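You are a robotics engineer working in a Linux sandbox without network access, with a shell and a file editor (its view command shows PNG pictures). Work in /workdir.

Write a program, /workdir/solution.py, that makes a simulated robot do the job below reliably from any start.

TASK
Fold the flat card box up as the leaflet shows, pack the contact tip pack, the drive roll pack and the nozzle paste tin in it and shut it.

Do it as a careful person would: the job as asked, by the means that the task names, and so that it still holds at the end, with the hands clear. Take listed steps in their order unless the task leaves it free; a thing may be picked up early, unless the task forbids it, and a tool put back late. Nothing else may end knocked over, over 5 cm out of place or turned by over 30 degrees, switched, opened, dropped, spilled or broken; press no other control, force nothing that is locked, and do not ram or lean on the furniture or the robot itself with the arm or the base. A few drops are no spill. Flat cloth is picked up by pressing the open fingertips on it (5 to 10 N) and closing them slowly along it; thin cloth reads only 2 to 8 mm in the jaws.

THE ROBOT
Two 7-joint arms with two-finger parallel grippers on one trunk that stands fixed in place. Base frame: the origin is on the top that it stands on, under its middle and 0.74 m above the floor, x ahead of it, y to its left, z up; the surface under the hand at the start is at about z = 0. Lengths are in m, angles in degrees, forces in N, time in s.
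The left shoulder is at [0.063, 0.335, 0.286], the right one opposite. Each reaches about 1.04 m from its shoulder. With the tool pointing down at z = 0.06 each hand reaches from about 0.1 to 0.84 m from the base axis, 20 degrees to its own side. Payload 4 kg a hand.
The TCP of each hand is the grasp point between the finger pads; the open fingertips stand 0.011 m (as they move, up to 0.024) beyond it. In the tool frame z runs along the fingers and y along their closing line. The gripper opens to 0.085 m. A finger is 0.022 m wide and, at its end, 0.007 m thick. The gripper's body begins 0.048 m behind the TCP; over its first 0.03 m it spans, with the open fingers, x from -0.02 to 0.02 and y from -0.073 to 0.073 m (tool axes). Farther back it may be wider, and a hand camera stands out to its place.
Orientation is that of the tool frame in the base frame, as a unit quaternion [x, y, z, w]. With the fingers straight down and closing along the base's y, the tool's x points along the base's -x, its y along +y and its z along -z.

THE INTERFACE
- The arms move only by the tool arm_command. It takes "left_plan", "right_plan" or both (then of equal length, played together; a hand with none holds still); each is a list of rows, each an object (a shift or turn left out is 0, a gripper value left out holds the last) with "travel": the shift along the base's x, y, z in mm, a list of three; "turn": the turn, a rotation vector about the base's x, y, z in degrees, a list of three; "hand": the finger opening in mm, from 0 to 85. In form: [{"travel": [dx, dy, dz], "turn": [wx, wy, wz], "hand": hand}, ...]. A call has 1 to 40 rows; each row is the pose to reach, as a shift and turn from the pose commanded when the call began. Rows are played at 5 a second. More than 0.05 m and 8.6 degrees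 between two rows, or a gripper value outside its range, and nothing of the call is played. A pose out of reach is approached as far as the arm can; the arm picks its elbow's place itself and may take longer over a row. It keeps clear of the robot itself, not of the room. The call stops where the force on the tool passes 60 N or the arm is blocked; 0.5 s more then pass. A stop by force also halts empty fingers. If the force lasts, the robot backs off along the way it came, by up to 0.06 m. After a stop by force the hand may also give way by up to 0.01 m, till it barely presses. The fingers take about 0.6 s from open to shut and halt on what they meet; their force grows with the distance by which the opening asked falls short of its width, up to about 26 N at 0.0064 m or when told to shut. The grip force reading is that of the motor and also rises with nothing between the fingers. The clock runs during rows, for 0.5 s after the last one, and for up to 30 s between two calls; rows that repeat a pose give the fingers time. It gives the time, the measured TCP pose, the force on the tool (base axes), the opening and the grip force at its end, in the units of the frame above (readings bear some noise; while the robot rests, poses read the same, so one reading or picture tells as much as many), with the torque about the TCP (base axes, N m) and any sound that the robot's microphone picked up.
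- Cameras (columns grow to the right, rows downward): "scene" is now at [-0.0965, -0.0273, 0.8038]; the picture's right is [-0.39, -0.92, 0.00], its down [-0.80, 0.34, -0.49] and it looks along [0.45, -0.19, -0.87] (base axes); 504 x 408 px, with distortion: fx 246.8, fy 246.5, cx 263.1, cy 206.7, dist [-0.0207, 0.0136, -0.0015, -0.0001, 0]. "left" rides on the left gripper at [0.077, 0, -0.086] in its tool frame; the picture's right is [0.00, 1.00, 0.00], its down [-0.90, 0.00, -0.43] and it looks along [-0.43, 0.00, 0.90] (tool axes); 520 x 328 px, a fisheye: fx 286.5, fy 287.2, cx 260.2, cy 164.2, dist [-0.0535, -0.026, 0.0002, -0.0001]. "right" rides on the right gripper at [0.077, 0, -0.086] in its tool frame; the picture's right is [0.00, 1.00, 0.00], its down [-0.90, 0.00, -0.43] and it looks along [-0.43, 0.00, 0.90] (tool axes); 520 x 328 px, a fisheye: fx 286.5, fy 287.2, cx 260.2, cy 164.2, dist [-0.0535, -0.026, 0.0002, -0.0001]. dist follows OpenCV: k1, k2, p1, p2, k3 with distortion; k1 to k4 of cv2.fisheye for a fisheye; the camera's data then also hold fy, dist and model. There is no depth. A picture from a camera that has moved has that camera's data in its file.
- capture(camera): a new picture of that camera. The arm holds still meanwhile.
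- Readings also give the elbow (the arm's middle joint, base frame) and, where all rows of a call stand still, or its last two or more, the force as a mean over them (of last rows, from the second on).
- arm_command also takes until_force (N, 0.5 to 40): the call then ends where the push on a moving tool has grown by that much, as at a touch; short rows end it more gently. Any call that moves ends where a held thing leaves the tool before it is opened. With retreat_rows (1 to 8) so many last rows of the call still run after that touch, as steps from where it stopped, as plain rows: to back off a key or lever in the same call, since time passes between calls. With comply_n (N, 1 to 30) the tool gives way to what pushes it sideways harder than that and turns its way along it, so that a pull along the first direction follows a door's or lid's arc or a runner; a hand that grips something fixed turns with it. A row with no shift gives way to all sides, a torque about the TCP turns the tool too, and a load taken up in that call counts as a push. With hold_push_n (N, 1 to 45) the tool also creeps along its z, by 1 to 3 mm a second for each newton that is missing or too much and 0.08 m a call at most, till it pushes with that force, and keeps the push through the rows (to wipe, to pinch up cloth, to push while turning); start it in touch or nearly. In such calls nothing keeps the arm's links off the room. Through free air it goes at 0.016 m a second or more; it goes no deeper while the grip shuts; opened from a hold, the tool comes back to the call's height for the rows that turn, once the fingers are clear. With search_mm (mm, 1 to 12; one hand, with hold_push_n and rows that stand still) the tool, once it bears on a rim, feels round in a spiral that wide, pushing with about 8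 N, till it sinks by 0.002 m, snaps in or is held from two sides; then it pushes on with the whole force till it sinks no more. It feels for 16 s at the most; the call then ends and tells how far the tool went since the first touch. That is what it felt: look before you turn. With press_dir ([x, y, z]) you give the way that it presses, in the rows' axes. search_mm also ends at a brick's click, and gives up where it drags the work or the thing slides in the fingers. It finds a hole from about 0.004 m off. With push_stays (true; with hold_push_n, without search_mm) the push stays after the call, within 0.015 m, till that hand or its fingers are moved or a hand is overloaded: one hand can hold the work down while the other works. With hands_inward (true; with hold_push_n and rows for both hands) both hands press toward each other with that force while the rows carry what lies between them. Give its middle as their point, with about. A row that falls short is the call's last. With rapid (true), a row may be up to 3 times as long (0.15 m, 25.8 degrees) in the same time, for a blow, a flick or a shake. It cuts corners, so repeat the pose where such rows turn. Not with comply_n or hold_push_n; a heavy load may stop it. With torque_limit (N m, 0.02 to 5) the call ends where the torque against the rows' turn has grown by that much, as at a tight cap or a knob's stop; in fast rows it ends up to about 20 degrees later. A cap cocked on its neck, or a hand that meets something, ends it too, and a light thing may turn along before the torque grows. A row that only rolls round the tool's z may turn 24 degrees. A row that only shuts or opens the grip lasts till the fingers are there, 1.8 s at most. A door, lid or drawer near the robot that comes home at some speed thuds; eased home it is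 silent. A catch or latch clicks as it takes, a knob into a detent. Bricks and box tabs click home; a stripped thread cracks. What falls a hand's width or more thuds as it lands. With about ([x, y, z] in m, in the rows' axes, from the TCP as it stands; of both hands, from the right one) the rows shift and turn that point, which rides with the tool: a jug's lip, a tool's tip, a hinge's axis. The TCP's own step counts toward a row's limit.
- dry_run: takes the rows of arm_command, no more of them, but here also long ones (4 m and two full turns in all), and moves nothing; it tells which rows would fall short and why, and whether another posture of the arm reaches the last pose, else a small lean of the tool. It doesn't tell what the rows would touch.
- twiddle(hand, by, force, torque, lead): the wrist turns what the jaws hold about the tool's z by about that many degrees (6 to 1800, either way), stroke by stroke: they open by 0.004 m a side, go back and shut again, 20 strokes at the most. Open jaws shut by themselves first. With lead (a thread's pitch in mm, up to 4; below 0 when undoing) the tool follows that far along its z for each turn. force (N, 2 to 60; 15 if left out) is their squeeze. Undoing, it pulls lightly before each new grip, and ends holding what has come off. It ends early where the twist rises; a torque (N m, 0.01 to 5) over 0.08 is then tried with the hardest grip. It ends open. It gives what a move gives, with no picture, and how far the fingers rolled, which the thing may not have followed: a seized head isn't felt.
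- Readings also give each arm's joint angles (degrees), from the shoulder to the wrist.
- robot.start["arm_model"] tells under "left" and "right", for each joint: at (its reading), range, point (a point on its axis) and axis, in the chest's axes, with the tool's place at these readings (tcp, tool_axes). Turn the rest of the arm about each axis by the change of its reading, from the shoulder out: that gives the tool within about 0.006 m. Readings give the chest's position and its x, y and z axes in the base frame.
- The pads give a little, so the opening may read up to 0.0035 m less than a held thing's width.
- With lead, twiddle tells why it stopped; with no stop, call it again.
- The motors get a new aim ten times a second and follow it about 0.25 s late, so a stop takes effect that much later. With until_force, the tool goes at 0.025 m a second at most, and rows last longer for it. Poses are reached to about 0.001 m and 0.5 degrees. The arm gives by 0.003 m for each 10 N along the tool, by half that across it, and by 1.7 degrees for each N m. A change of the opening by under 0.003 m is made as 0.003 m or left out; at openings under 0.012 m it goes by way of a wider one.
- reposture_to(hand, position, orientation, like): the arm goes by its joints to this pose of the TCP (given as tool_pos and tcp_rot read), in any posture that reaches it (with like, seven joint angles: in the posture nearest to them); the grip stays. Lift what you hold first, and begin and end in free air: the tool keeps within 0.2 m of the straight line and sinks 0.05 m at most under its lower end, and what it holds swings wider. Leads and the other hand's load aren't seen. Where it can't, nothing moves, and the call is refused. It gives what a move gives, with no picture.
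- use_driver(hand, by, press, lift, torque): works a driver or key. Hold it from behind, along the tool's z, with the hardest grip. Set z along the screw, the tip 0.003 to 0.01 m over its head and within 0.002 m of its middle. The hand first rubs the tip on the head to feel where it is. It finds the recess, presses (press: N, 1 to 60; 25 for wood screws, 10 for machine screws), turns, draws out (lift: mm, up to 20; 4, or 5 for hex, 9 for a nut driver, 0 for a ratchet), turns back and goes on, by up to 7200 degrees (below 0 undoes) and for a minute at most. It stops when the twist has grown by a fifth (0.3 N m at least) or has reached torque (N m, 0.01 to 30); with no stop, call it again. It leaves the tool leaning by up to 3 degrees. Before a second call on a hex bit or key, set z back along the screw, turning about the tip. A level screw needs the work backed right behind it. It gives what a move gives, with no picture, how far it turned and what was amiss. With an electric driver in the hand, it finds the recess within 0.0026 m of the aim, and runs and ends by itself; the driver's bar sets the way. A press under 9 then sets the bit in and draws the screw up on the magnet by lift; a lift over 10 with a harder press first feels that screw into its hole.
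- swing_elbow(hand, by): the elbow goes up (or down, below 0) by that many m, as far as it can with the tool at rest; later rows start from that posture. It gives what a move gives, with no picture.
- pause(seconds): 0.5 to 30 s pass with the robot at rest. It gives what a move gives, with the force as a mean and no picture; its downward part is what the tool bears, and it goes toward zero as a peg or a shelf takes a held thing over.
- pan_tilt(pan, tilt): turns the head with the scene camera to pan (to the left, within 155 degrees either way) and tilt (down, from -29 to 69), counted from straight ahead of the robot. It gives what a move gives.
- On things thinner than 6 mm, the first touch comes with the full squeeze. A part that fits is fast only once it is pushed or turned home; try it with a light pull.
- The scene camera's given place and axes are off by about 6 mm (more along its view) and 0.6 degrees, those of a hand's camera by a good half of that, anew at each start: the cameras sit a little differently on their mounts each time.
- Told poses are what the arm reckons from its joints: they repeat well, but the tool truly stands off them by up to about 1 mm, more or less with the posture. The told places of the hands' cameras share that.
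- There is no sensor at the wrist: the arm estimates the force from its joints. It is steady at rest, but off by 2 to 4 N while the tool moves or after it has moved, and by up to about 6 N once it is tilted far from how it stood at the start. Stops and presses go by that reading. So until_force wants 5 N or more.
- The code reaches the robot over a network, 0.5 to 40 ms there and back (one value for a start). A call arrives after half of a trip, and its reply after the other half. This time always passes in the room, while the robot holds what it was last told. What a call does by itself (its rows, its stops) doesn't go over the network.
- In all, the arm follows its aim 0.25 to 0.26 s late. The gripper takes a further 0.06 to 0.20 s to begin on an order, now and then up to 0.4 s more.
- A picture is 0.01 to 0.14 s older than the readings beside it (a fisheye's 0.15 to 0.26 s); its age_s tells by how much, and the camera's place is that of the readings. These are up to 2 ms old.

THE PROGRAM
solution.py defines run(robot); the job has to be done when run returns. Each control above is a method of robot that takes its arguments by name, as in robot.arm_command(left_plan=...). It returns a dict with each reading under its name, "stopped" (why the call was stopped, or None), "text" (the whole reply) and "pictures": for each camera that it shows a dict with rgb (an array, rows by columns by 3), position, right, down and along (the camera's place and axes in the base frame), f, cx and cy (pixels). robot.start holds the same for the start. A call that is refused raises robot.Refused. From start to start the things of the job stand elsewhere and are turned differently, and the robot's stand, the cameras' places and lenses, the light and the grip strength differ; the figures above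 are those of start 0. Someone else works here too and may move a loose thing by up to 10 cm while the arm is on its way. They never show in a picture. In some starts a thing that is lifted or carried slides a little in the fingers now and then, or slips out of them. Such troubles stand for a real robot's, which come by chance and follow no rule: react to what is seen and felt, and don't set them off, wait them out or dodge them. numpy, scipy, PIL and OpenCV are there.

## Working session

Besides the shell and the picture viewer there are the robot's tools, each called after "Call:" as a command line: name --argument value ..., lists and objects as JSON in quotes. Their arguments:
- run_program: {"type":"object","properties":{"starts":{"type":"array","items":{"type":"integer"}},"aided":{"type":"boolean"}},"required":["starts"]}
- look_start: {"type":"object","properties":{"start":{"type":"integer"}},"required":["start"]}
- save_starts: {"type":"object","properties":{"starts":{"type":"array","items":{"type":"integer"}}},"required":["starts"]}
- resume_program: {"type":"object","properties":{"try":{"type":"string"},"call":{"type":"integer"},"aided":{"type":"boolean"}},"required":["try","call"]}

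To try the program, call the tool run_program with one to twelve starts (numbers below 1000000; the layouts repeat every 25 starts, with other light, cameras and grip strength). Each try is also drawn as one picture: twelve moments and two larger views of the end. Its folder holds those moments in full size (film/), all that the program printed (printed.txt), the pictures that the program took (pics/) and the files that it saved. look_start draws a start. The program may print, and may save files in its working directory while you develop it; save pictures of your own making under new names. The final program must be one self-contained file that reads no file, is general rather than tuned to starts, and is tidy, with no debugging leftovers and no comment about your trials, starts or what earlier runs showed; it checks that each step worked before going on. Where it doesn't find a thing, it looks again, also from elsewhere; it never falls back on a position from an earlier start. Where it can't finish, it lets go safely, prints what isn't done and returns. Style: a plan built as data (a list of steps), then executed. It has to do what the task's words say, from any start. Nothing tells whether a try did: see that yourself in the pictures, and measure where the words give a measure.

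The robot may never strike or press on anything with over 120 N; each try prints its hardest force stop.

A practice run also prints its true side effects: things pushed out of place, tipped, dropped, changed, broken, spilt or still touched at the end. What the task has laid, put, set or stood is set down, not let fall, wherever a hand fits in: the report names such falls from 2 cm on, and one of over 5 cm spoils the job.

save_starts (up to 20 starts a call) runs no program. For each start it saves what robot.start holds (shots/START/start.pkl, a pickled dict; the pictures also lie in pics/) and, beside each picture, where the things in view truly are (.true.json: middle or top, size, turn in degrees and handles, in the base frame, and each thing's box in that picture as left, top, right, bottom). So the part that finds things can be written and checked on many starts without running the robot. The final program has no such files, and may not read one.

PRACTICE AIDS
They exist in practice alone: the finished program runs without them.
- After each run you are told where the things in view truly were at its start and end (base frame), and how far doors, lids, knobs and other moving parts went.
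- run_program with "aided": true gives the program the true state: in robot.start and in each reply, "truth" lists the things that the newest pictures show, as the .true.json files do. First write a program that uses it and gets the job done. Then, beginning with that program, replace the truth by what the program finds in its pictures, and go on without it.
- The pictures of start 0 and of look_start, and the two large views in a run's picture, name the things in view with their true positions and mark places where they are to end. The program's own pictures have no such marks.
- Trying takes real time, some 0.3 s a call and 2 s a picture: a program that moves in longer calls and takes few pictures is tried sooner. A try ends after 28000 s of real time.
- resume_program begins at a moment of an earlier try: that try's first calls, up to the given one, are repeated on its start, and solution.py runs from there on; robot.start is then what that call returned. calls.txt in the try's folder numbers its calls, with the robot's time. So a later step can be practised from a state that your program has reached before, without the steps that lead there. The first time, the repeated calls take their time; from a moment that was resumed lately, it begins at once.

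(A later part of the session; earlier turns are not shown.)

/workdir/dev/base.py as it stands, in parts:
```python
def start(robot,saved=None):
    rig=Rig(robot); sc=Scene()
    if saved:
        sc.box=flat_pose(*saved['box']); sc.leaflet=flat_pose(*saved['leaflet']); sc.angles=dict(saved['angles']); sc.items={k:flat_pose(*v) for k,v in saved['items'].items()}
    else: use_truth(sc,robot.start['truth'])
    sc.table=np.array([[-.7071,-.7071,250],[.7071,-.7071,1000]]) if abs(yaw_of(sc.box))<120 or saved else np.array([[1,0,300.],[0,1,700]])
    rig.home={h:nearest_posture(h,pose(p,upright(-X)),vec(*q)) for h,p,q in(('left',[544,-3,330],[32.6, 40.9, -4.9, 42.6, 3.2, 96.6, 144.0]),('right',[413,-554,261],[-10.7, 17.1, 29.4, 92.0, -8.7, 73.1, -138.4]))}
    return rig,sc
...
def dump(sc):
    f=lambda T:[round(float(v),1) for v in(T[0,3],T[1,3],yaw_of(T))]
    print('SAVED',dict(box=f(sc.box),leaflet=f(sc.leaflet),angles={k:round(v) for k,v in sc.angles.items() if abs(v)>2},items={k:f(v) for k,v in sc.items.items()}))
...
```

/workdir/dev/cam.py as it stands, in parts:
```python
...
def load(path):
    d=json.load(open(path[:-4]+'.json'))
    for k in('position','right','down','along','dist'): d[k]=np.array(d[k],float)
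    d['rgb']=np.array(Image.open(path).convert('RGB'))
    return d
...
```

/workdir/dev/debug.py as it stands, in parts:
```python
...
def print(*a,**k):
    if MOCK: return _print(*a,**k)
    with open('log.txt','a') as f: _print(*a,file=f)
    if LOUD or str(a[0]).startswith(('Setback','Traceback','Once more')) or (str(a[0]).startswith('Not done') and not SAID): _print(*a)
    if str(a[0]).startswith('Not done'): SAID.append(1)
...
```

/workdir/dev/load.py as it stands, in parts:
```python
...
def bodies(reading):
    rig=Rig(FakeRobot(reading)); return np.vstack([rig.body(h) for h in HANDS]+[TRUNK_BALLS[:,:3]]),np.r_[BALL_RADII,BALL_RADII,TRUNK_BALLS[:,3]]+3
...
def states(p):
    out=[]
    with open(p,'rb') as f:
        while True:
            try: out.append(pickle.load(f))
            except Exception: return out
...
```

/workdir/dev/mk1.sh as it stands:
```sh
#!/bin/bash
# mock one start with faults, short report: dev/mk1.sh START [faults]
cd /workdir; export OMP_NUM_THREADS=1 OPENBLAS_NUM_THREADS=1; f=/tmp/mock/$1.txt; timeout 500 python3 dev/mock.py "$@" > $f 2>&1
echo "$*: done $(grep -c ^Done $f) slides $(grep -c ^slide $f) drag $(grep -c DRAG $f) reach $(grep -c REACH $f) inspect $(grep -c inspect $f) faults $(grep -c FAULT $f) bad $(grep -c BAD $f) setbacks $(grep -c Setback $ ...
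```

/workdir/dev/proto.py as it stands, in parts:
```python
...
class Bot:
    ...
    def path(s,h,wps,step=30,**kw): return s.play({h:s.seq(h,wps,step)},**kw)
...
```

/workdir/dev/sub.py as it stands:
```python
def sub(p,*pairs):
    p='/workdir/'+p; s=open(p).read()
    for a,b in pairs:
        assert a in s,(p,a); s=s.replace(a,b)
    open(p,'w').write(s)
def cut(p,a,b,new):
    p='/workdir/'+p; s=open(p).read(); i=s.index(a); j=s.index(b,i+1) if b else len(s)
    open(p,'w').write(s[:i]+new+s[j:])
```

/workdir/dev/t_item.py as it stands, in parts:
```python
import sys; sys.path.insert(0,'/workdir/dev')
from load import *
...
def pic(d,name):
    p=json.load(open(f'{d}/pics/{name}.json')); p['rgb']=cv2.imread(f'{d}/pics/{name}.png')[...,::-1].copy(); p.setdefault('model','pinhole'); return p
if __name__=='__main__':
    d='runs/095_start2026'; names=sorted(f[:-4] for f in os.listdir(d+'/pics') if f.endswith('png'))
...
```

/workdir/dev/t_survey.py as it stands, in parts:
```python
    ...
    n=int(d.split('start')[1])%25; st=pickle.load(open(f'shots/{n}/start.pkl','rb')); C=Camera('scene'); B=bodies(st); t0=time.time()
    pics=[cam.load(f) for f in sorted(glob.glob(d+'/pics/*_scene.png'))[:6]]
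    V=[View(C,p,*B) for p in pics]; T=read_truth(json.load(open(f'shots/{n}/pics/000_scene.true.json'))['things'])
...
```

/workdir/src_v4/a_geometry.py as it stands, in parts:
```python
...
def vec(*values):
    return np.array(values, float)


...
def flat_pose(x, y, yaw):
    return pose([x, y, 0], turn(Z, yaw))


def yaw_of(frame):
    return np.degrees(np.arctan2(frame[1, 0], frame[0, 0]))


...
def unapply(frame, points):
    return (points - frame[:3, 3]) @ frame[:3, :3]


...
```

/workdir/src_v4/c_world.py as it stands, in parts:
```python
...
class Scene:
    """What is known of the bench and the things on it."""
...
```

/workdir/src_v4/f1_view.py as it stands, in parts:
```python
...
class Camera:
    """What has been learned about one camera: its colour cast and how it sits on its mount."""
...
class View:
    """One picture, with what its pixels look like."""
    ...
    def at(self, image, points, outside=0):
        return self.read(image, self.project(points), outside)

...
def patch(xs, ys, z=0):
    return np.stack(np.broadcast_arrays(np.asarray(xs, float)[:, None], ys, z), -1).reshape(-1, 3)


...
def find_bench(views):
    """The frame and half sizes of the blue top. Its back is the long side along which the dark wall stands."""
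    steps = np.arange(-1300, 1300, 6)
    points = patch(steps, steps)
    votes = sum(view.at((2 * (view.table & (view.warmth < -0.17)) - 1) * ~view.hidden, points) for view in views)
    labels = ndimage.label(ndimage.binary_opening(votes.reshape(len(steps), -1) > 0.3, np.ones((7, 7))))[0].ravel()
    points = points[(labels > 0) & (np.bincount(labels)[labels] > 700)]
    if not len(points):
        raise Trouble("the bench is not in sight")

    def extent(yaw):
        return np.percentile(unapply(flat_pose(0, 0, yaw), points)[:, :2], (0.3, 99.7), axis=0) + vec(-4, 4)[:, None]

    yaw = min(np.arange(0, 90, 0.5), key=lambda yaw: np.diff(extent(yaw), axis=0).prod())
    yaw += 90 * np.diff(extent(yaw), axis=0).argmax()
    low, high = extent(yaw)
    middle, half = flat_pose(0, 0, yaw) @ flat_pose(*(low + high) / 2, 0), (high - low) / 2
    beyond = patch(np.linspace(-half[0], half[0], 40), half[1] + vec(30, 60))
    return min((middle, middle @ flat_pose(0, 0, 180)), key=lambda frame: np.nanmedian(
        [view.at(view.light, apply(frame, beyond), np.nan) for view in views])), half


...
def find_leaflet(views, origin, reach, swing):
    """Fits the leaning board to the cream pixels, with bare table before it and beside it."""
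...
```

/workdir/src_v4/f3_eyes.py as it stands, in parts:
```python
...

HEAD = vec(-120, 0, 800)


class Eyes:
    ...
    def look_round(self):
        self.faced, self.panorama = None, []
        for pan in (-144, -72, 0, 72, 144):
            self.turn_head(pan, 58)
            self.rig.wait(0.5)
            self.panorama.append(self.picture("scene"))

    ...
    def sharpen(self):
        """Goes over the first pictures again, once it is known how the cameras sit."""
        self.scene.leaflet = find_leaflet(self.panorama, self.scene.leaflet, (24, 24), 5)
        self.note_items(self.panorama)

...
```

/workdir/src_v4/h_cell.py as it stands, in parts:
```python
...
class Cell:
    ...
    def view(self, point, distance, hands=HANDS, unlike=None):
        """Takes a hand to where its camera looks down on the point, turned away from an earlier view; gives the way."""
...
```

View /workdir/pics/v.png

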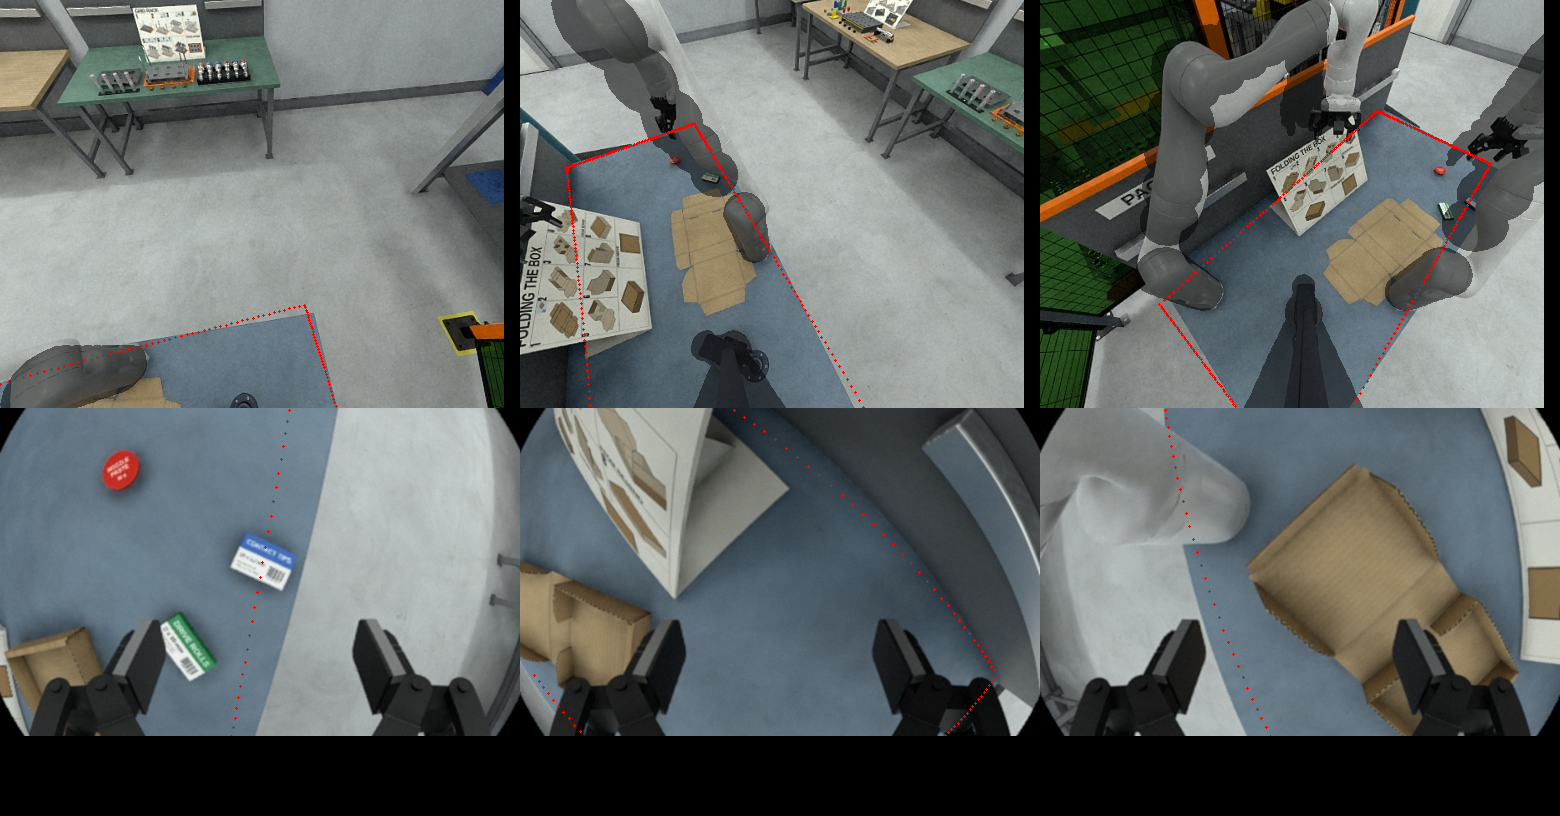

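```bash
cd /workdir && export OMP_NUM_THREADS=1 && cat > dev/t_bench.py <<'E'
import sys; sys.path.insert(0,'/workdir/dev')
from t_item import *
import re
def panorama(d):
    n=int(d.split('start')[1]); st=pickle.load(open(f'shots/{n%25}/start.pkl','rb')); arms=bodies(st)
    names=sorted((f[:-4] for f in os.listdir(d+'/pics') if f.endswith('scene.png')),key=lambda n:int(n.split('_')[0]))[1:6]
    sc=Scene(); cam=Camera(None); return [View(cam,pic(d,k),sc,*arms) for k in names]
def table_points(views):
    steps = np.arange(-1300, 1300, 6)
    points = patch(steps, steps)
    votes = sum(view.at((2 * (view.table & (view.warmth < -0.17)) - 1) * ~view.hidden, points) for view in views)
    labels = ndimage.label(ndimage.binary_opening(votes.reshape(len(steps), -1) > 0.3, np.ones((7, 7))))[0].ravel()
    return points[(labels > 0) & (np.bincount(labels)[labels] > 700)]
if __name__=='__main__':
    D=sorted([d for d in glob.glob('runs/09[4578]_start*')],key=lambda d:int(d.split('start')[1])%25)
    out={}
    for d in D:
        out[d]=table_points(panorama(d)).astype(np.int16)
    pickle.dump(out,open('/tmp/benchpts.pkl','wb'))
E
python3 dev/t_bench.py && cat > /tmp/b2.py <<'E'
import sys; sys.path.insert(0,'/workdir/dev')
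from load import *
P=pickle.load(open('/tmp/benchpts.pkl','rb'))
for d,points in P.items():
    points=points.astype(float)
    def extent(yaw): return np.percentile(unapply(flat_pose(0, 0, yaw), points)[:, :2], (0.3, 99.7), axis=0) + vec(-4, 4)[:, None]
    def hug(yaw):
        l=unapply(flat_pose(0,0,yaw),points)[:,:2]; lo,hi=extent(yaw)
        return np.clip(1-np.minimum(l-lo,hi-l).min(1)/24,0,1).sum()
    r=[]
    for yaw in (min(np.arange(0,90,.5),key=lambda y:np.diff(extent(y),axis=0).prod()),max(np.arange(0,90,.5),key=hug)):
        yaw += 90 * np.diff(extent(yaw), axis=0).argmax(); lo,hi=extent(yaw); r.append(f'{yaw:6.1f} {lo} {hi} {hi-lo}')
    print(int(d.split('start')[1])%25,d[5:].ljust(15),' | '.join(r))
E
python3 /tmp/b2.py
```

```text
0 095_start1000    136.0 [-911.5 -467.7] [502.7 247.3] [1414.2  715. ] |  136.0 [-911.5 -467.7] [502.7 247.3] [1414.2  715. ]
0 094_start125     135.5 [-885.4 -455.3] [491.6 244.4] [1377.   699.7] |  134.5 [-883.2 -455.2] [493.5 246.6] [1376.8  701.8]
0 097_start1000    136.0 [-912.3 -467.3] [502.9 247.5] [1415.3  714.8] |  136.0 [-912.3 -467.3] [502.9 247.5] [1415.3  714.8]
1 094_start126      90.0 [-542. -288.] [846. 404.] [1388.  692.] |   90.0 [-542. -288.] [846. 404.] [1388.  692.]
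1 097_start2026     91.5 [-541.9 -290. ] [843.1 408.5] [1385.   698.6] |   91.0 [-542.  -292.9] [843.2 408.2] [1385.2  701. ]
1 095_start2026     91.5 [-542.  -289.4] [843.2 408.7] [1385.2  698.1] |   91.0 [-542.  -291.7] [843.4 408.3] [1385.5  700. ]
2 094_start127     136.0 [-1084.6  -437.6] [295.4 249.6] [1380.   687.1] |  133.5 [-1084.2  -440.5] [294.8 251.2] [1379.   691.7]
2 095_start3052    136.0 [-1073.2  -449.4] [294.7 242.5] [1367.9  692. ] |  136.5 [-1075.3  -448.7] [293.8 242.8] [1369.1  691.4]
3 095_start4078    135.5 [-982.3 -452.6] [393.5 244.8] [1375.8  697.4] |  135.5 [-982.3 -452.6] [393.5 244.8] [1375.8  697.4]
3 094_start128     136.5 [-996.1 -456.6] [399.7 242.9] [1395.8  699.5] |  135.0 [-988.3 -456.5] [402.8 247.2] [1391.1  703.8]
4 095_start5104    136.0 [-1101.   -449.6] [295.2 242. ] [1396.2  691.6] |  135.5 [-1097.7  -452.6] [295.4 242.2] [1393.1  694.8]
4 094_start129     135.5 [-1093.5  -447.9] [287.9 249. ] [1381.4  696.9] |  135.0 [-1090.1  -452.3] [288.3 247.2] [1378.4  699.6]
5 094_start130     136.0 [-1105.8  -462.1] [308.2 249.1] [1414.   711.3] |  135.5 [-1103.9  -463.3] [308.4 249.8] [1412.4  713.1]
5 095_start6130    135.0 [-1102.8  -456.5] [301.  247.2] [1403.8  703.8] |  135.0 [-1102.8  -456.5] [301.  247.2] [1403.8  703.8]
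6 097_start7156    136.5 [-1080.3  -447.2] [298.4 241.5] [1378.6  688.7] |  136.0 [-1078.1  -449.3] [298.5 241.8] [1376.6  691.1]
6 095_start7156    136.5 [-1079.3  -446.8] [298.4 242. ] [1377.7  688.8] |  136.0 [-1077.2  -449. ] [298.5 242.3] [1375.7  691.3]
7 095_start8182    136.0 [-1102.7  -458.1] [296. 245.] [1398.7  703. ] |  135.5 [-1100.7  -460.6] [296.2 245.3] [1396.9  705.9]
8 094_start133     137.0 [-1112.2  -444.7] [300.5 248.5] [1412.8  693.2] |  136.0 [-1106.7  -448.3] [299.9 249.5] [1406.6  697.8]
8 095_start9208    136.0 [-1072.9  -430.9] [295.3 241. ] [1368.2  672. ] |  136.0 [-1072.9  -430.9] [295.3 241. ] [1368.2  672. ]
9 094_start134      90.0 [-836. -288.] [540. 404.] [1376.  692.] |   90.0 [-836. -288.] [540. 404.] [1376.  692.]
9 095_start10234    90.0 [-818. -276.] [528. 404.] [1346.  680.] |   89.5 [-816.6 -279.2] [528.1 401.8] [1344.7  681. ]
9 097_start10234    89.5 [-816.7 -279.3] [527.1 401.2] [1343.8  680.5] |   89.5 [-816.7 -279.3] [527.1 401.2] [1343.8  680.5]
10 095_start11260   137.0 [-1067.8  -439.6] [295.9 245.9] [1363.7  685.5] |  135.0 [-1064.7  -439.6] [296.7 247.2] [1361.4  686.8]
11 094_start136     135.0 [-1056.2  -448.1] [292.5 238.8] [1348.7  686.8] |  135.0 [-1056.2  -448.1] [292.5 238.8] [1348.7  686.8]
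11 095_start12286   136.0 [-1087.1  -446.9] [293.  245.7] [1380.1  692.6] |  136.0 [-1087.1  -446.9] [293.  245.7] [1380.1  692.6]
12 097_start212     136.0 [-1094.5  -450.1] [300.2 245.6] [1394.7  695.7] |  135.0 [-1090.1  -452.3] [301.  247.2] [1391.1  699.6]
12 094_start137     136.5 [-1098.2  -448.5] [300.4 245.2] [1398.5  693.6] |  136.5 [-1098.2  -448.5] [300.4 245.2] [1398.5  693.6]
12 098_start13312   139.0 [-1108.5  -385. ] [298.8 255.8] [1407.3  640.9] |  134.5 [-1090.7  -448.8] [293.8 250.1] [1384.5  698.9]
13 098_start14338    91.5 [-843.6 -297.2] [548.7 414.1] [1392.2  711.3] |   90.0 [-842. -300.] [546. 422.] [1388.  722.]
13 097_start213      90.0 [-836. -288.] [540. 410.] [1376.  698.] |   90.0 [-836. -288.] [540. 410.] [1376.  698.]
14 098_start15364   136.5 [-1095.6  -451.5] [299.1 244.2] [1394.8  695.7] |  135.5 [-1089.4  -455.7] [299.6 245.1] [1389.   700.9]
14 097_start214     136.0 [-1088.6  -452.9] [292.9 240.7] [1381.5  693.6] |  135.5 [-1086.1  -454.5] [292.9 241.3] [1379.   695.9]
15 097_start215     135.0 [-1068.9  -443.8] [292.5 243. ] [1361.4  686.8] |  135.0 [-1068.9  -443.8] [292.5 243. ] [1361.4  686.8]
15 098_start16390   136.5 [-1092.3  -456.7] [297.9 242.3] [1390.2  699. ] |  135.5 [-1087.8  -457.6] [299.8 243.3] [1387.6  700.9]
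15 094_start140     135.5 [-1095.4  -456.2] [298.2 245.8] [1393.6  702. ] |  135.0 [-1094.4  -456.5] [296.7 247.2] [1391.1  703.8]
16 097_start216      89.0 [-846.4 -295.9] [542.1 406.5] [1388.5  702.3] |   89.5 [-846.1 -297.9] [544.1 406.1] [1390.2  704. ]
16 098_start17416    90.0 [-836. -294.] [540. 404.] [1376.  698.] |   90.0 [-836. -294.] [540. 404.] [1376.  698.]
17 098_start18442    90.0 [-848. -294.] [546. 416.] [1394.  710.] |   90.0 [-848. -294.] [546. 416.] [1394.  710.]
17 097_start217      89.0 [-838.8 -296.3] [541.8 414.1] [1380.6  710.4] |   89.0 [-838.8 -296.3] [541.8 414.1] [1380.6  710.4]
18 094_start143      90.0 [-824. -288.] [534. 410.] [1358.  698.] |   90.0 [-824. -288.] [534. 410.] [1358.  698.]
18 098_start19468    90.5 [-830.4 -293.5] [540.4 407.7] [1370.8  701.2] |   91.0 [-830.7 -291.5] [540.9 409.7] [1371.5  701.3]
18 097_start218      89.0 [-830.4 -296.3] [536.4 412. ] [1366.8  708.3] |   90.0 [-830. -300.] [540. 410.] [1370.  710.]
19 098_start20494   136.0 [-1089.5  -455.5] [298.  248.1] [1387.5  703.6] |  135.0 [-1085.9  -456.5] [296.7 251.5] [1382.6  708. ]
19 097_start219     136.5 [-1102.7  -444.9] [299.8 248. ] [1402.5  692.9] |  136.0 [-1101.   -447.3] [299.5 248.4] [1400.5  695.7]
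20 098_start21520    90.5 [-542.2 -297. ] [846.3 418.7] [1388.5  715.7] |   90.0 [-542. -300.] [846. 416.] [1388.  716.]
21 098_start22546   135.5 [-1092.7  -440.8] [296.9 249.9] [1389.6  690.7] |  135.5 [-1092.7  -440.8] [296.9 249.9] [1389.6  690.7]
22 098_start23572   134.0 [-1107.5  -457.6] [296.1 254.5] [1403.5  712.2] |  133.0 [-1103.9  -460.8] [296.3 254.1] [1400.2  714.9]
23 098_start24598   135.5 [-1086.5  -451.3] [297.3 247.4] [1383.8  698.7] |  135.0 [-1085.9  -452.3] [296.7 247.2] [1382.6  699.6]
```

```bash
cd /workdir && export OMP_NUM_THREADS=1 && python3 - <<'E'
import sys; sys.path.insert(0,'dev')
from sub import *
sub('src/f1_view.py',('''    yaw = min(np.arange(0, 90, 0.5), key=lambda yaw: np.diff(extent(yaw), axis=0).prod())
''','''    def hugging(yaw):
        (low, high), local = extent(yaw), unapply(flat_pose(0, 0, yaw), points)[:, :2]
        return np.clip(24 - np.minimum(local - low, high - local).min(1), 0, 24).sum()

    yaw = max(np.arange(0, 90, 0.5), key=hugging)
'''))
E
cat > /tmp/b3.py <<'E'
import sys; sys.path.insert(0,'/workdir/dev')
from t_bench import *
for d in sorted(glob.glob('runs/09[47]_start*')):
    P=panorama(d); S=states(d+'/states.pkl'); r=[]
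    for k in (0,1):
        if k: P[0].camera.mount=S[1]['cams']['scene']['mount']
        b,h=find_bench(P); c=unapply(flat_pose(0,0,yaw_of(b)),b[:3,3])[:2]; r.append(f'{yaw_of(b):6.1f} {c-h} {c+h} {2*h}')
    print(int(d.split('start')[1])%25,d[5:].ljust(15),' | '.join(r))
E
python3 /tmp/b3.py
```

```text
0 094_start125     -45.5 [-493.5 -246.6] [883.2 455.2] [1376.8  701.8] |  -44.5 [-493.9 -245.2] [892.9 456.4] [1386.8  701.5]
1 094_start126      90.0 [-542. -288.] [846. 404.] [1388.  692.] |   90.0 [-536. -294.] [840. 404.] [1376.  698.]
2 094_start127     -46.5 [-294.8 -251.2] [1084.2  440.5] [1379.   691.7] |  -45.0 [-296.7 -247.2] [1085.9  443.8] [1382.6  691.1]
3 094_start128     -45.0 [-402.8 -247.2] [988.3 456.5] [1391.1  703.8] |  -45.5 [-397.5 -246.7] [989.6 451.8] [1387.1  698.5]
4 094_start129     -45.0 [-288.3 -247.2] [1090.1  452.3] [1378.4  699.6] |  -45.0 [-296.7 -247.2] [1094.4  456.5] [1391.1  703.8]
5 094_start130     -44.5 [-308.4 -249.8] [1103.9  463.3] [1412.4  713.1] |  -44.5 [-299.  -248.6] [1096.7  452.9] [1395.7  701.4]
8 094_start133     -44.0 [-299.9 -249.5] [1106.7  448.3] [1406.6  697.8] |  -44.0 [-295.8 -247.6] [1101.7  439.7] [1397.5  687.3]
9 094_start134      90.0 [-836. -288.] [540. 404.] [1376.  692.] |   90.0 [-842. -294.] [540. 410.] [1382.  704.]
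11 094_start136     -45.0 [-292.5 -238.8] [1056.2  448.1] [1348.7  686.8] |  -45.0 [-296.7 -251.5] [1090.1  452.3] [1386.9  703.8]
12 094_start137     -43.5 [-300.4 -245.2] [1098.2  448.5] [1398.5  693.6] |  -44.0 [-295.2 -245.6] [1098.3  442.8] [1393.5  688.3]
15 094_start140     -45.0 [-296.7 -247.2] [1094.4  456.5] [1391.1  703.8] |  -45.5 [-296.  -246.4] [1093.2  457.5] [1389.2  703.8]
18 094_start143      90.0 [-824. -288.] [534. 410.] [1358.  698.] |   89.5 [-843.1 -300.4] [544.2 407.1] [1387.3  707.6]
0 097_start1000    -44.0 [-502.9 -247.5] [912.3 467.3] [1415.3  714.8] |  -45.5 [-492.8 -246.9] [888.5 451.5] [1381.3  698.4]
9 097_start10234    89.5 [-816.7 -279.3] [527.1 401.2] [1343.8  680.5] |   90.0 [-836. -288.] [546. 404.] [1382.  692.]
1 097_start2026     91.0 [-542.  -292.9] [843.2 408.2] [1385.2  701. ] |   90.0 [-542. -294.] [840. 404.] [1382.  698.]
12 097_start212     -45.0 [-301.  -247.2] [1090.1  452.3] [1391.1  699.6] |  -44.0 [-293.6 -245.1] [1097.7  445.8] [1391.3  690.9]
13 097_start213      90.0 [-836. -288.] [540. 410.] [1376.  698.] |   90.0 [-842. -294.] [546. 410.] [1388.  704.]
14 097_start214     -44.5 [-292.9 -241.3] [1086.1  454.5] [1379.   695.9] |  -45.5 [-291.5 -244.9] [1091.6  458.2] [1383.1  703.2]
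15 097_start215     -45.0 [-292.5 -243. ] [1068.9  443.8] [1361.4  686.8] |  -44.5 [-295.  -245.2] [1101.   452.3] [1396.   697.5]
16 097_start216      89.5 [-846.1 -297.9] [544.1 406.1] [1390.2  704. ] |   90.0 [-842. -294.] [546. 404.] [1388.  698.]
17 097_start217      89.0 [-838.8 -296.3] [541.8 414.1] [1380.6  710.4] |   90.5 [-841.8 -294.1] [546.2 414.6] [1388.   708.7]
18 097_start218      90.0 [-830. -300.] [540. 410.] [1370.  710.] |   90.0 [-842. -294.] [540. 410.] [1382.  704.]
19 097_start219     -44.0 [-299.5 -248.4] [1101.   447.3] [1400.5  695.7] |  -44.0 [-299.2 -245.7] [1094.9  444.2] [1394.1  689.9]
6 097_start7156    -44.0 [-298.5 -241.8] [1078.1  449.3] [1376.6  691.1] |  -44.0 [-295.4 -245.6] [1093.4  442.8] [1388.8  688.4]
```

```bash
cd /workdir && export OMP_NUM_THREADS=1 && python3 - <<'E'
import sys; sys.path.insert(0,'dev')
from sub import *
sub('src/f3_eyes.py',('''        self.scene.leaflet = find_leaflet(self.panorama, self.scene.leaflet, (24, 24), 5)
''','''        self.scene.bench, self.scene.bench_half = find_bench(self.panorama[:len(PANS)])
        self.scene.leaflet = find_leaflet(self.panorama, self.scene.leaflet, (24, 24), 5)
'''),('for pan in (-144, -72, 0, 72, 144):','for pan in PANS:'),('HEAD = vec(-120, 0, 800)\n','HEAD = vec(-120, 0, 800)\nPANS = (-144, -72, 0, 72, 144)\n'))
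E
grep -n -B8 -A8 "did not close" runs/097_start10234/log.txt; grep -n -A40 -E " 9[0-9][0-9]\.[0-9] s" runs/098_start24598/calls.txt | head -0; ls runs/098_start24598/pics | grep png | sort -n | tail -42 | tr '\n' ' '
```

```text
145-  look 68 t1093 1x1 m0.94 sd1.0 err [-0.8 -0.5] 0.2
146-   placed 40.0 [ 0.8  0.  -1.1] [ 0.2 -0.1  1. ]
147-  look 69 t1101 1x1 m0.96 sd1.0 err [-0.6 -0.5] 0.3
148-   in box [ 29.1 -15.8] -91
149-Done: pack the drive roll pack
150-   at 1102.1 cpu 45
151-choice pack the nozzle paste tin 0.74 right [266.3 142.1   7.5] [-0.2 -0.4 -0.9]
152-  items 70 noz 1.0/0
153:Setback: the fingers did not close on the nozzle paste tin
154-  items 71 noz 0.9/0
155-choice pack the nozzle paste tin 1.01 right [201.8 208.3   3. ] [ 0.  0. -1.]
156-Once more: pack the nozzle paste tin
157-  items 72 noz 1.7/0
158-  look 73 t1151 1x1 m0.94 sd1.2 err [-0.3 -0.2] 0.2
159-   placed 49.6 [-0.3 -1.1  0.7] [-0.2 -0.3  0.1]
160-  look 74 t1159 1x1 m0.94 sd1.2 err [-0.2 -0.2] 0.2
161-   in box [-24.1  38.1] -177
607_right.png 608_scene.png 614_left.png 615_right.png 616_scene.png 618_left.png 619_right.png 620_scene.png 627_right.png 628_scene.png 638_right.png 639_scene.png 644_right.png 645_scene.png 654_right.png 655_scene.png 661_left.png 662_right.png 663_scene.png 665_left.png 666_right.png 667_scene.png 673_right.png 674_scene.png 684_right.png 685_scene.png 691_left.png 692_right.png 693_scene.png 695_left.png 696_right.png 697_scene.png 701_right.png 702_scene.png 709_right.png 710_scene.png 716_left.png 717_right.png 718_scene.png 734_left.png 735_right.png 736_scene.png 
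```

View /workdir/runs/098_start24598/film.png

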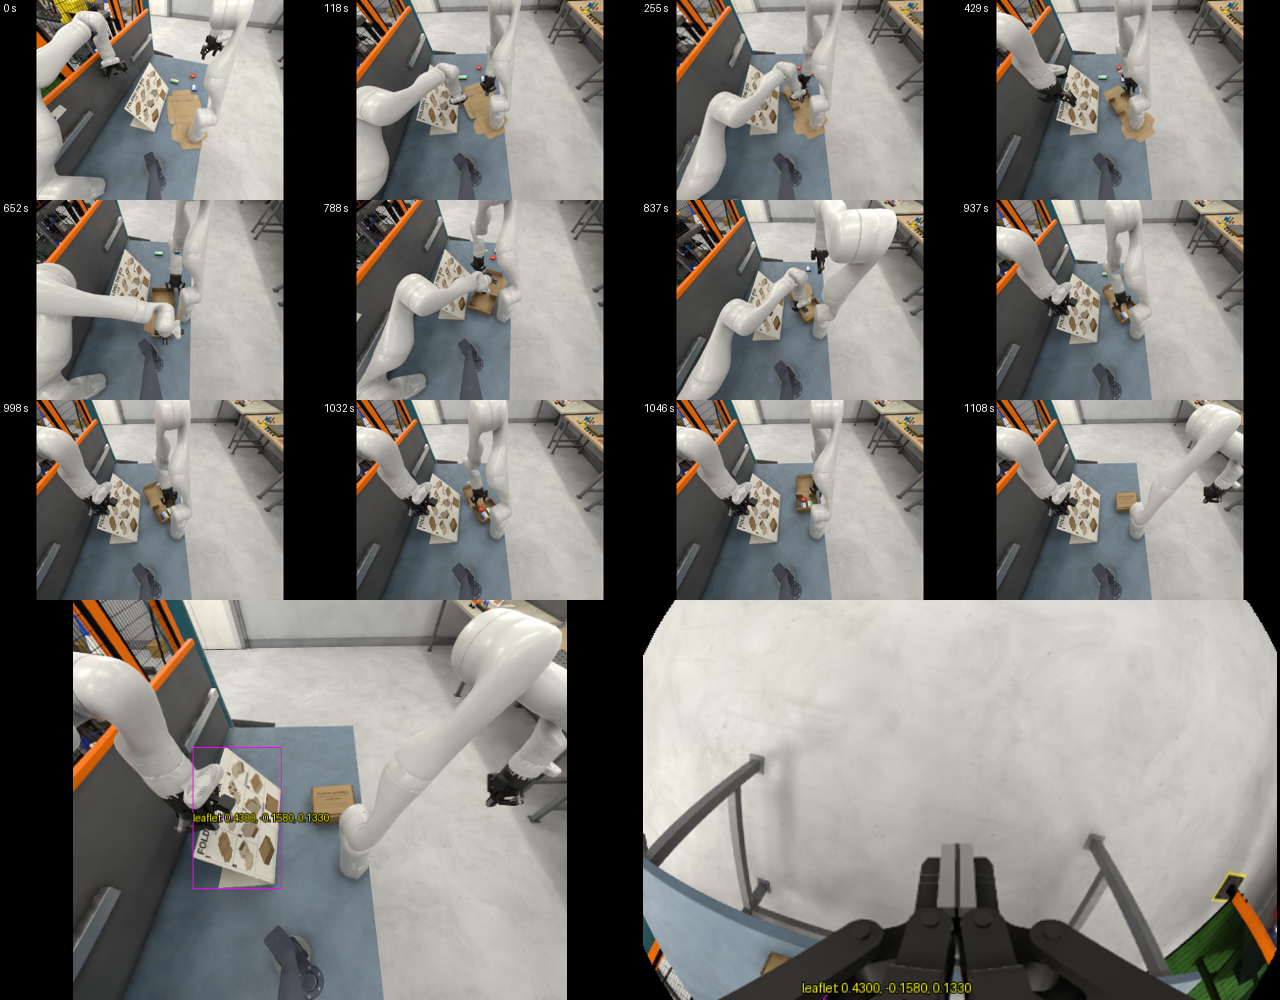

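```bash
cd /workdir && export OMP_NUM_THREADS=1 && cat > dev/ends.py <<'E'
import sys,glob,cv2,numpy as np
D=sorted(glob.glob(f'/workdir/runs/{sys.argv[1]}_start*'),key=lambda d:int(d.split('start')[1])); ims=[]
for d in D:
    f=sorted(glob.glob(d+'/pics/*_scene.png'),key=lambda p:int(p.split('/')[-1].split('_')[0]))[-1]
    ls=[p for p in sorted(glob.glob(d+'/film/*'))]
    im=cv2.imread(d+'/film.png')[600:1000,70:570]
    im=cv2.resize(im,(400,320),interpolation=cv2.INTER_AREA); cv2.putText(im,d.split('start')[1],(5,20),0,.7,(0,0,255),2); ims.append(im)
while len(ims)%4: ims.append(0*ims[0])
cv2.imwrite('/workdir/pics/ends.png',np.vstack([np.hstack(ims[k:k+4]) for k in range(0,len(ims),4)]))
E
python3 dev/ends.py 098; ls runs/098_start24598/film; python3 - <<'E'
import cv2,numpy as np
d='/workdir/runs/098_start24598/pics/'
cv2.imwrite('/workdir/pics/v.png',np.hstack([cv2.imread(d+n+'.png') for n in('627_right','638_right','644_right')]))
E
```

```text
00_0s.png
01_118s.png
02_255s.png
03_429s.png
04_652s.png
05_788s.png
06_837s.png
07_937s.png
08_998s.png
09_1032s.png
10_1046s.png
11_1108s.png
```

View /workdir/pics/v.png

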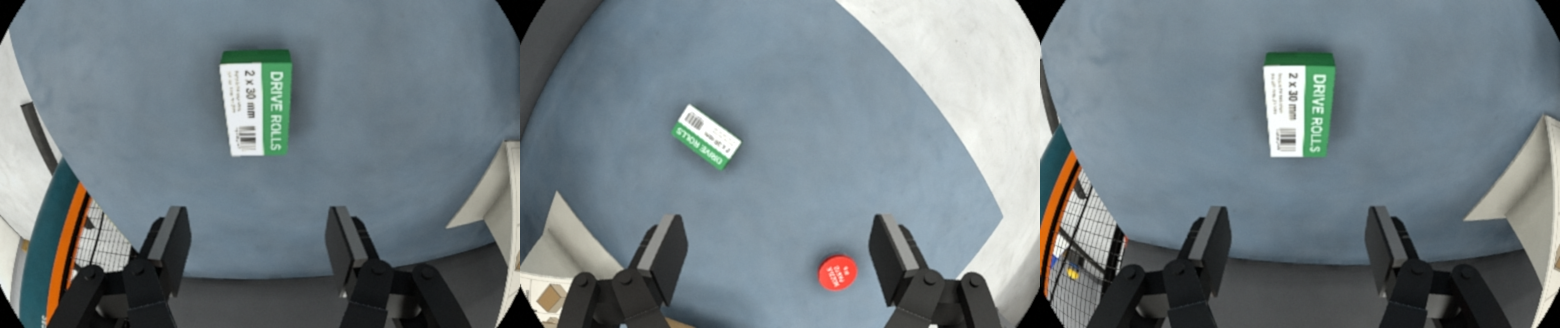

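View /workdir/pics/ends.png

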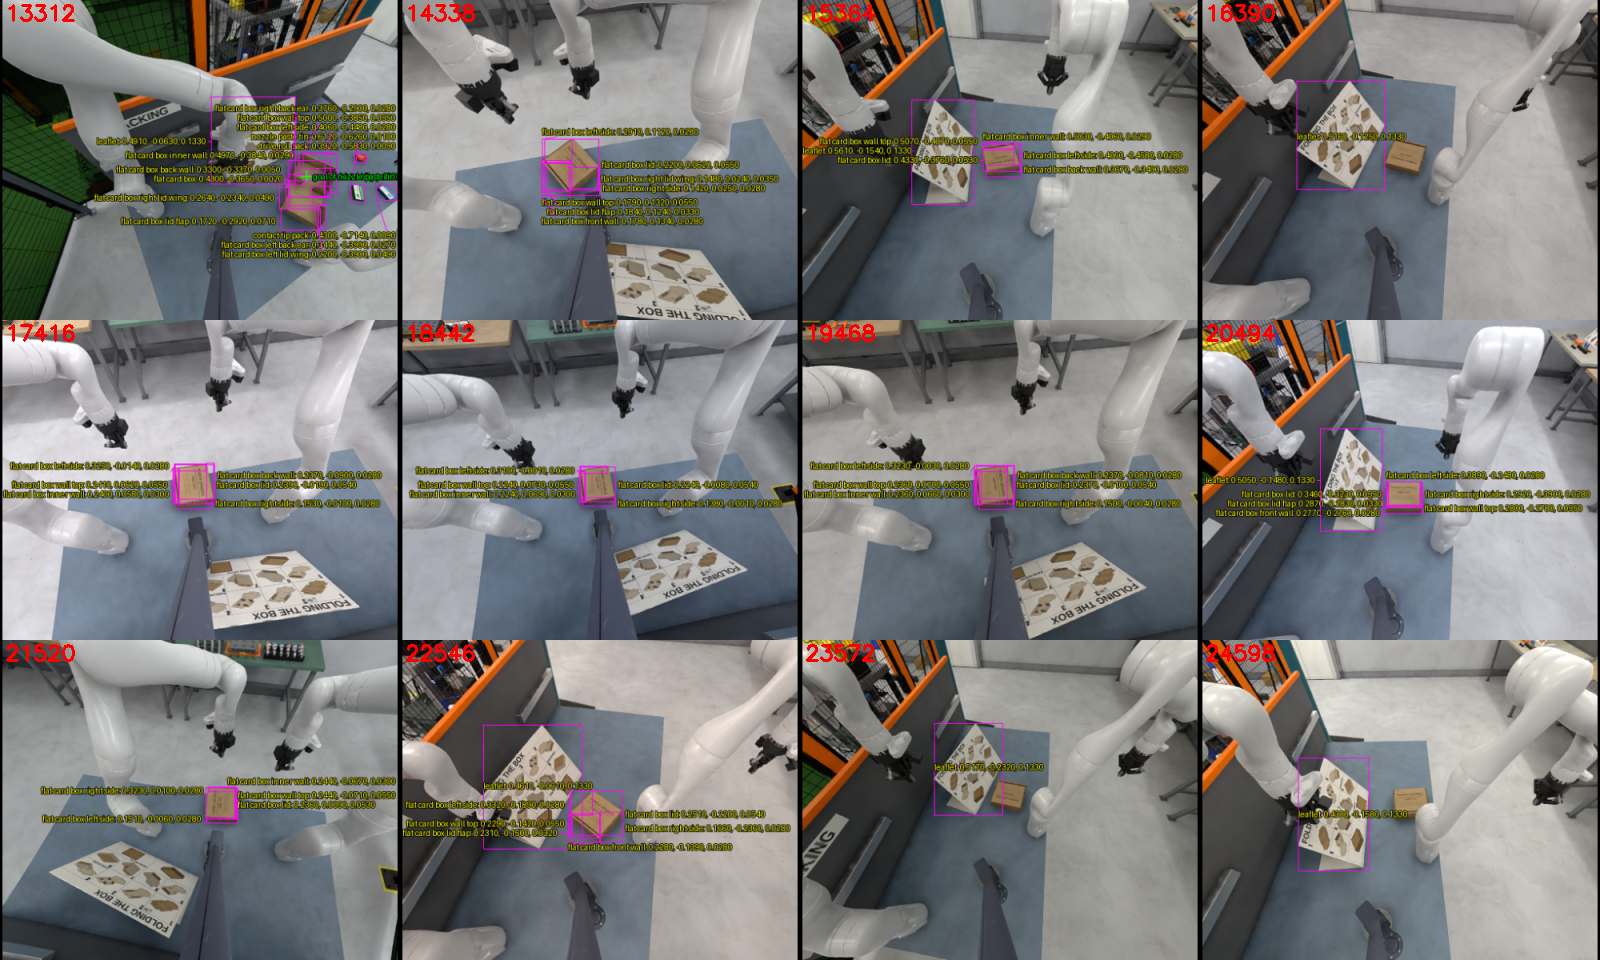

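```bash
cd /workdir && python3 - <<'E'
import cv2,numpy as np,glob
ims=[]
for s in ('16390','23572','24598'):
    L=sorted(glob.glob(f'/workdir/runs/098_start{s}/pics/*.png'),key=lambda p:int(p.split('/')[-1].split('_')[0]))[-3:-1]
    ims.append(np.vstack([cv2.imread(p) for p in L]))
cv2.imwrite('/workdir/pics/v.png',np.hstack(ims))
E
grep -h "peek home" -A1 runs/097_*/log.txt | cut -c1-130 | grep -v "^--"
```

```text
  peek home Lwing=92 Rwing=93 back=90 flap=87 lid=93 [-2.   0.8 -0.9] [-1.  -2.6 10.3]
  look 74 t1184 1x1 m0.98 sd0.8 err [0.5 0.3] 0.1 back 89(88) c211 lid 95(93) c79 flap 87(87) c0?
  peek home Lwing=92 Rwing=93 back=90 flap=88 lid=92 [ 0.2 -0.7 -0.7] [ 2.1 -0.9  3.9]
  look 76 t1209 1x1 m0.97 sd0.9 err [-0.7  0.5] 0.1 back 87(88) c197 lid 93(93) c57 flap 132(87)! c28?
  peek home Lwing=93 Rwing=93 back=90 flap=88 lid=92 [-1.4 -0.2  0.8] [1.2 0.1 5.3]
  look 78 t1228 1x1 m0.97 sd0.9 err [-0.4  0.6] 0.4 back 88(88) c194 lid 96(92) c40 flap 84(87) c2?
  peek home Lwing=92 Rwing=92 back=90 flap=88 lid=92 [ 0.1 -0.8  4. ] [-0.7  2.4 -0.4]
  look 60 t992 1x1 m0.98 sd0.8 err [0.1 0.4] 0.4 back 92(88) c157 lid 93(94) c76 flap 83(86) c4?
  peek home Lwing=92 Rwing=92 back=90 flap=88 lid=92 [ 0.2 -1.7 -1.2] [1.2 0.6 7.1]
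  look 71 t1157 1x1 m0.97 sd0.9 err [-0.7  0.4] -0.3 back 90(88) c190 lid 95(93) c40 flap 87(87) c0?
  peek home Lwing=92 Rwing=93 back=90 flap=88 lid=92 [0.2 1.1 6.2] [-1.1  0.2 -0.1]
  look 60 t996 1x1 m0.98 sd0.8 err [0.8 0.1] -0.4 back 89(88) c120 lid 91(94) c88 flap 87(86) c-2?
  peek home Rwing=93 back=89 flap=86 lid=94 [1.4 1.3 1.2] [ 0.6  0.7 -1.7]
  look 60 t956 1x1 m0.98 sd0.9 err [2.  0.9] 0.3 back 87(88) c153 lid 94(94) c118 flap 85(86) c3
  peek home Lwing=92 Rwing=92 back=90 flap=88 lid=92 [2.2 0.1 5. ] [-1.2 -1.1  1.4]
  look 69 t1297 1x1 m0.97 sd0.8 err [0.7 0.4] 0.0 back 89(88) c167 lid 95(92) c47 flap 74(87)! c0?
  peek home Lwing=93 Rwing=93 back=90 flap=88 lid=92 [ 1.1 -1.2  1.8] [ 2.4 -1.1  2.4]
  look 71 t1284 1x1 m0.97 sd0.9 err [ 0.7 -0.5] -0.2 back 88(88) c196 lid 96(92) c66 flap 84(87) c1?
  peek home Lwing=93 back=90 flap=89 lid=92 [ 0.7  0.  -0.9] [0.5 0.5 7.3]
  look 72 t1208 1x1 m0.97 sd0.9 err [ 0.2 -0.4] -0.4 back 89(88) c123 lid 96(92) c28 flap 77(88)! c0?
  peek home Lwing=93 Rwing=94 back=90 flap=88 lid=92 [-0.9  0.6 -2.3] [ 1.3 -0.5  6.6]
  look 55 t941 1x1 m0.98 sd0.8 err [0.2 0.4] -0.0 back 88(88) c155 lid 96(92) c51 flap 87(88) c-0?
  peek home Lwing=94 Rwing=93 back=89 flap=87 lid=93 [-1.  -1.   4.5] [-1.5 -0.4  0. ]
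  look 64 t984 1x1 m0.98 sd0.9 err [ 0.3 -0.3] -0.1 back 87(88) c162 lid 91(94) c117 flap 85(85) c3?
```

View /workdir/pics/v.png

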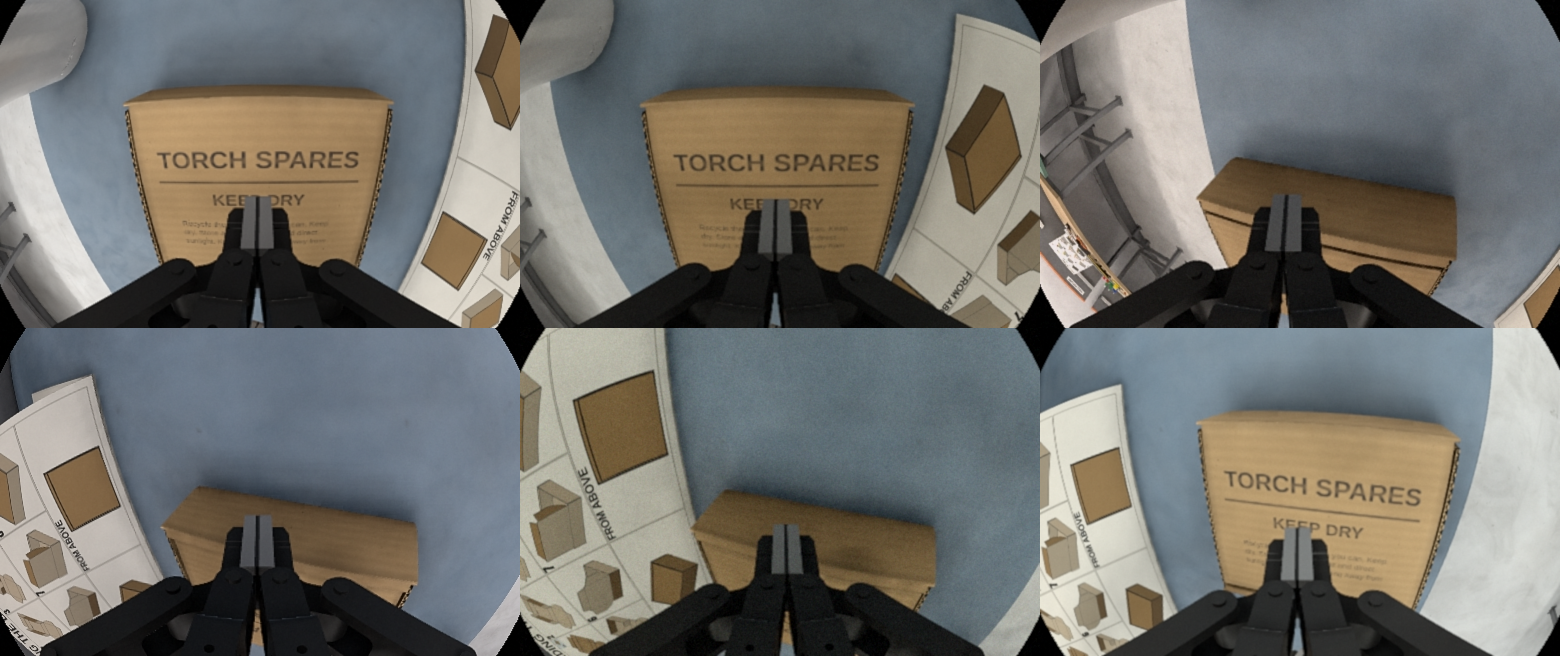

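```bash
cd /workdir && export OMP_NUM_THREADS=1 OPENBLAS_NUM_THREADS=1 && python3 dev/final.py && cp solution.py final_v3.py && cat dev/allmock.sh && timeout 500 dev/allmock.sh "12 13"
```

```text
never used: ['run', '_']
undefined: set()
  unused in job {'scene'}
  unused in act {'choice'}
  unused in act {'choice'}
  unused in crowding {'scene'}
2424 lines; over 140: []
suspicious: []
#!/bin/bash
# dev/allmock.sh "STARTS" [faults]
S=${1:-$(seq 0 24)}; shift; echo $S | tr ' ' '\n' | xargs -P2 -I{} /workdir/dev/mk1.sh {} "$@"
13: done 16 slides 0 drag 0 reach 0 inspect 0 faults 0 bad 0 setbacks 0 |  |  mock ok 687 calls 830 s; cpu 42 inside 3
12: done 16 slides 0 drag 0 reach 1 inspect 0 faults 0 bad 0 setbacks 0 |  |  mock ok 645 calls 793 s; cpu 44 inside 3
```

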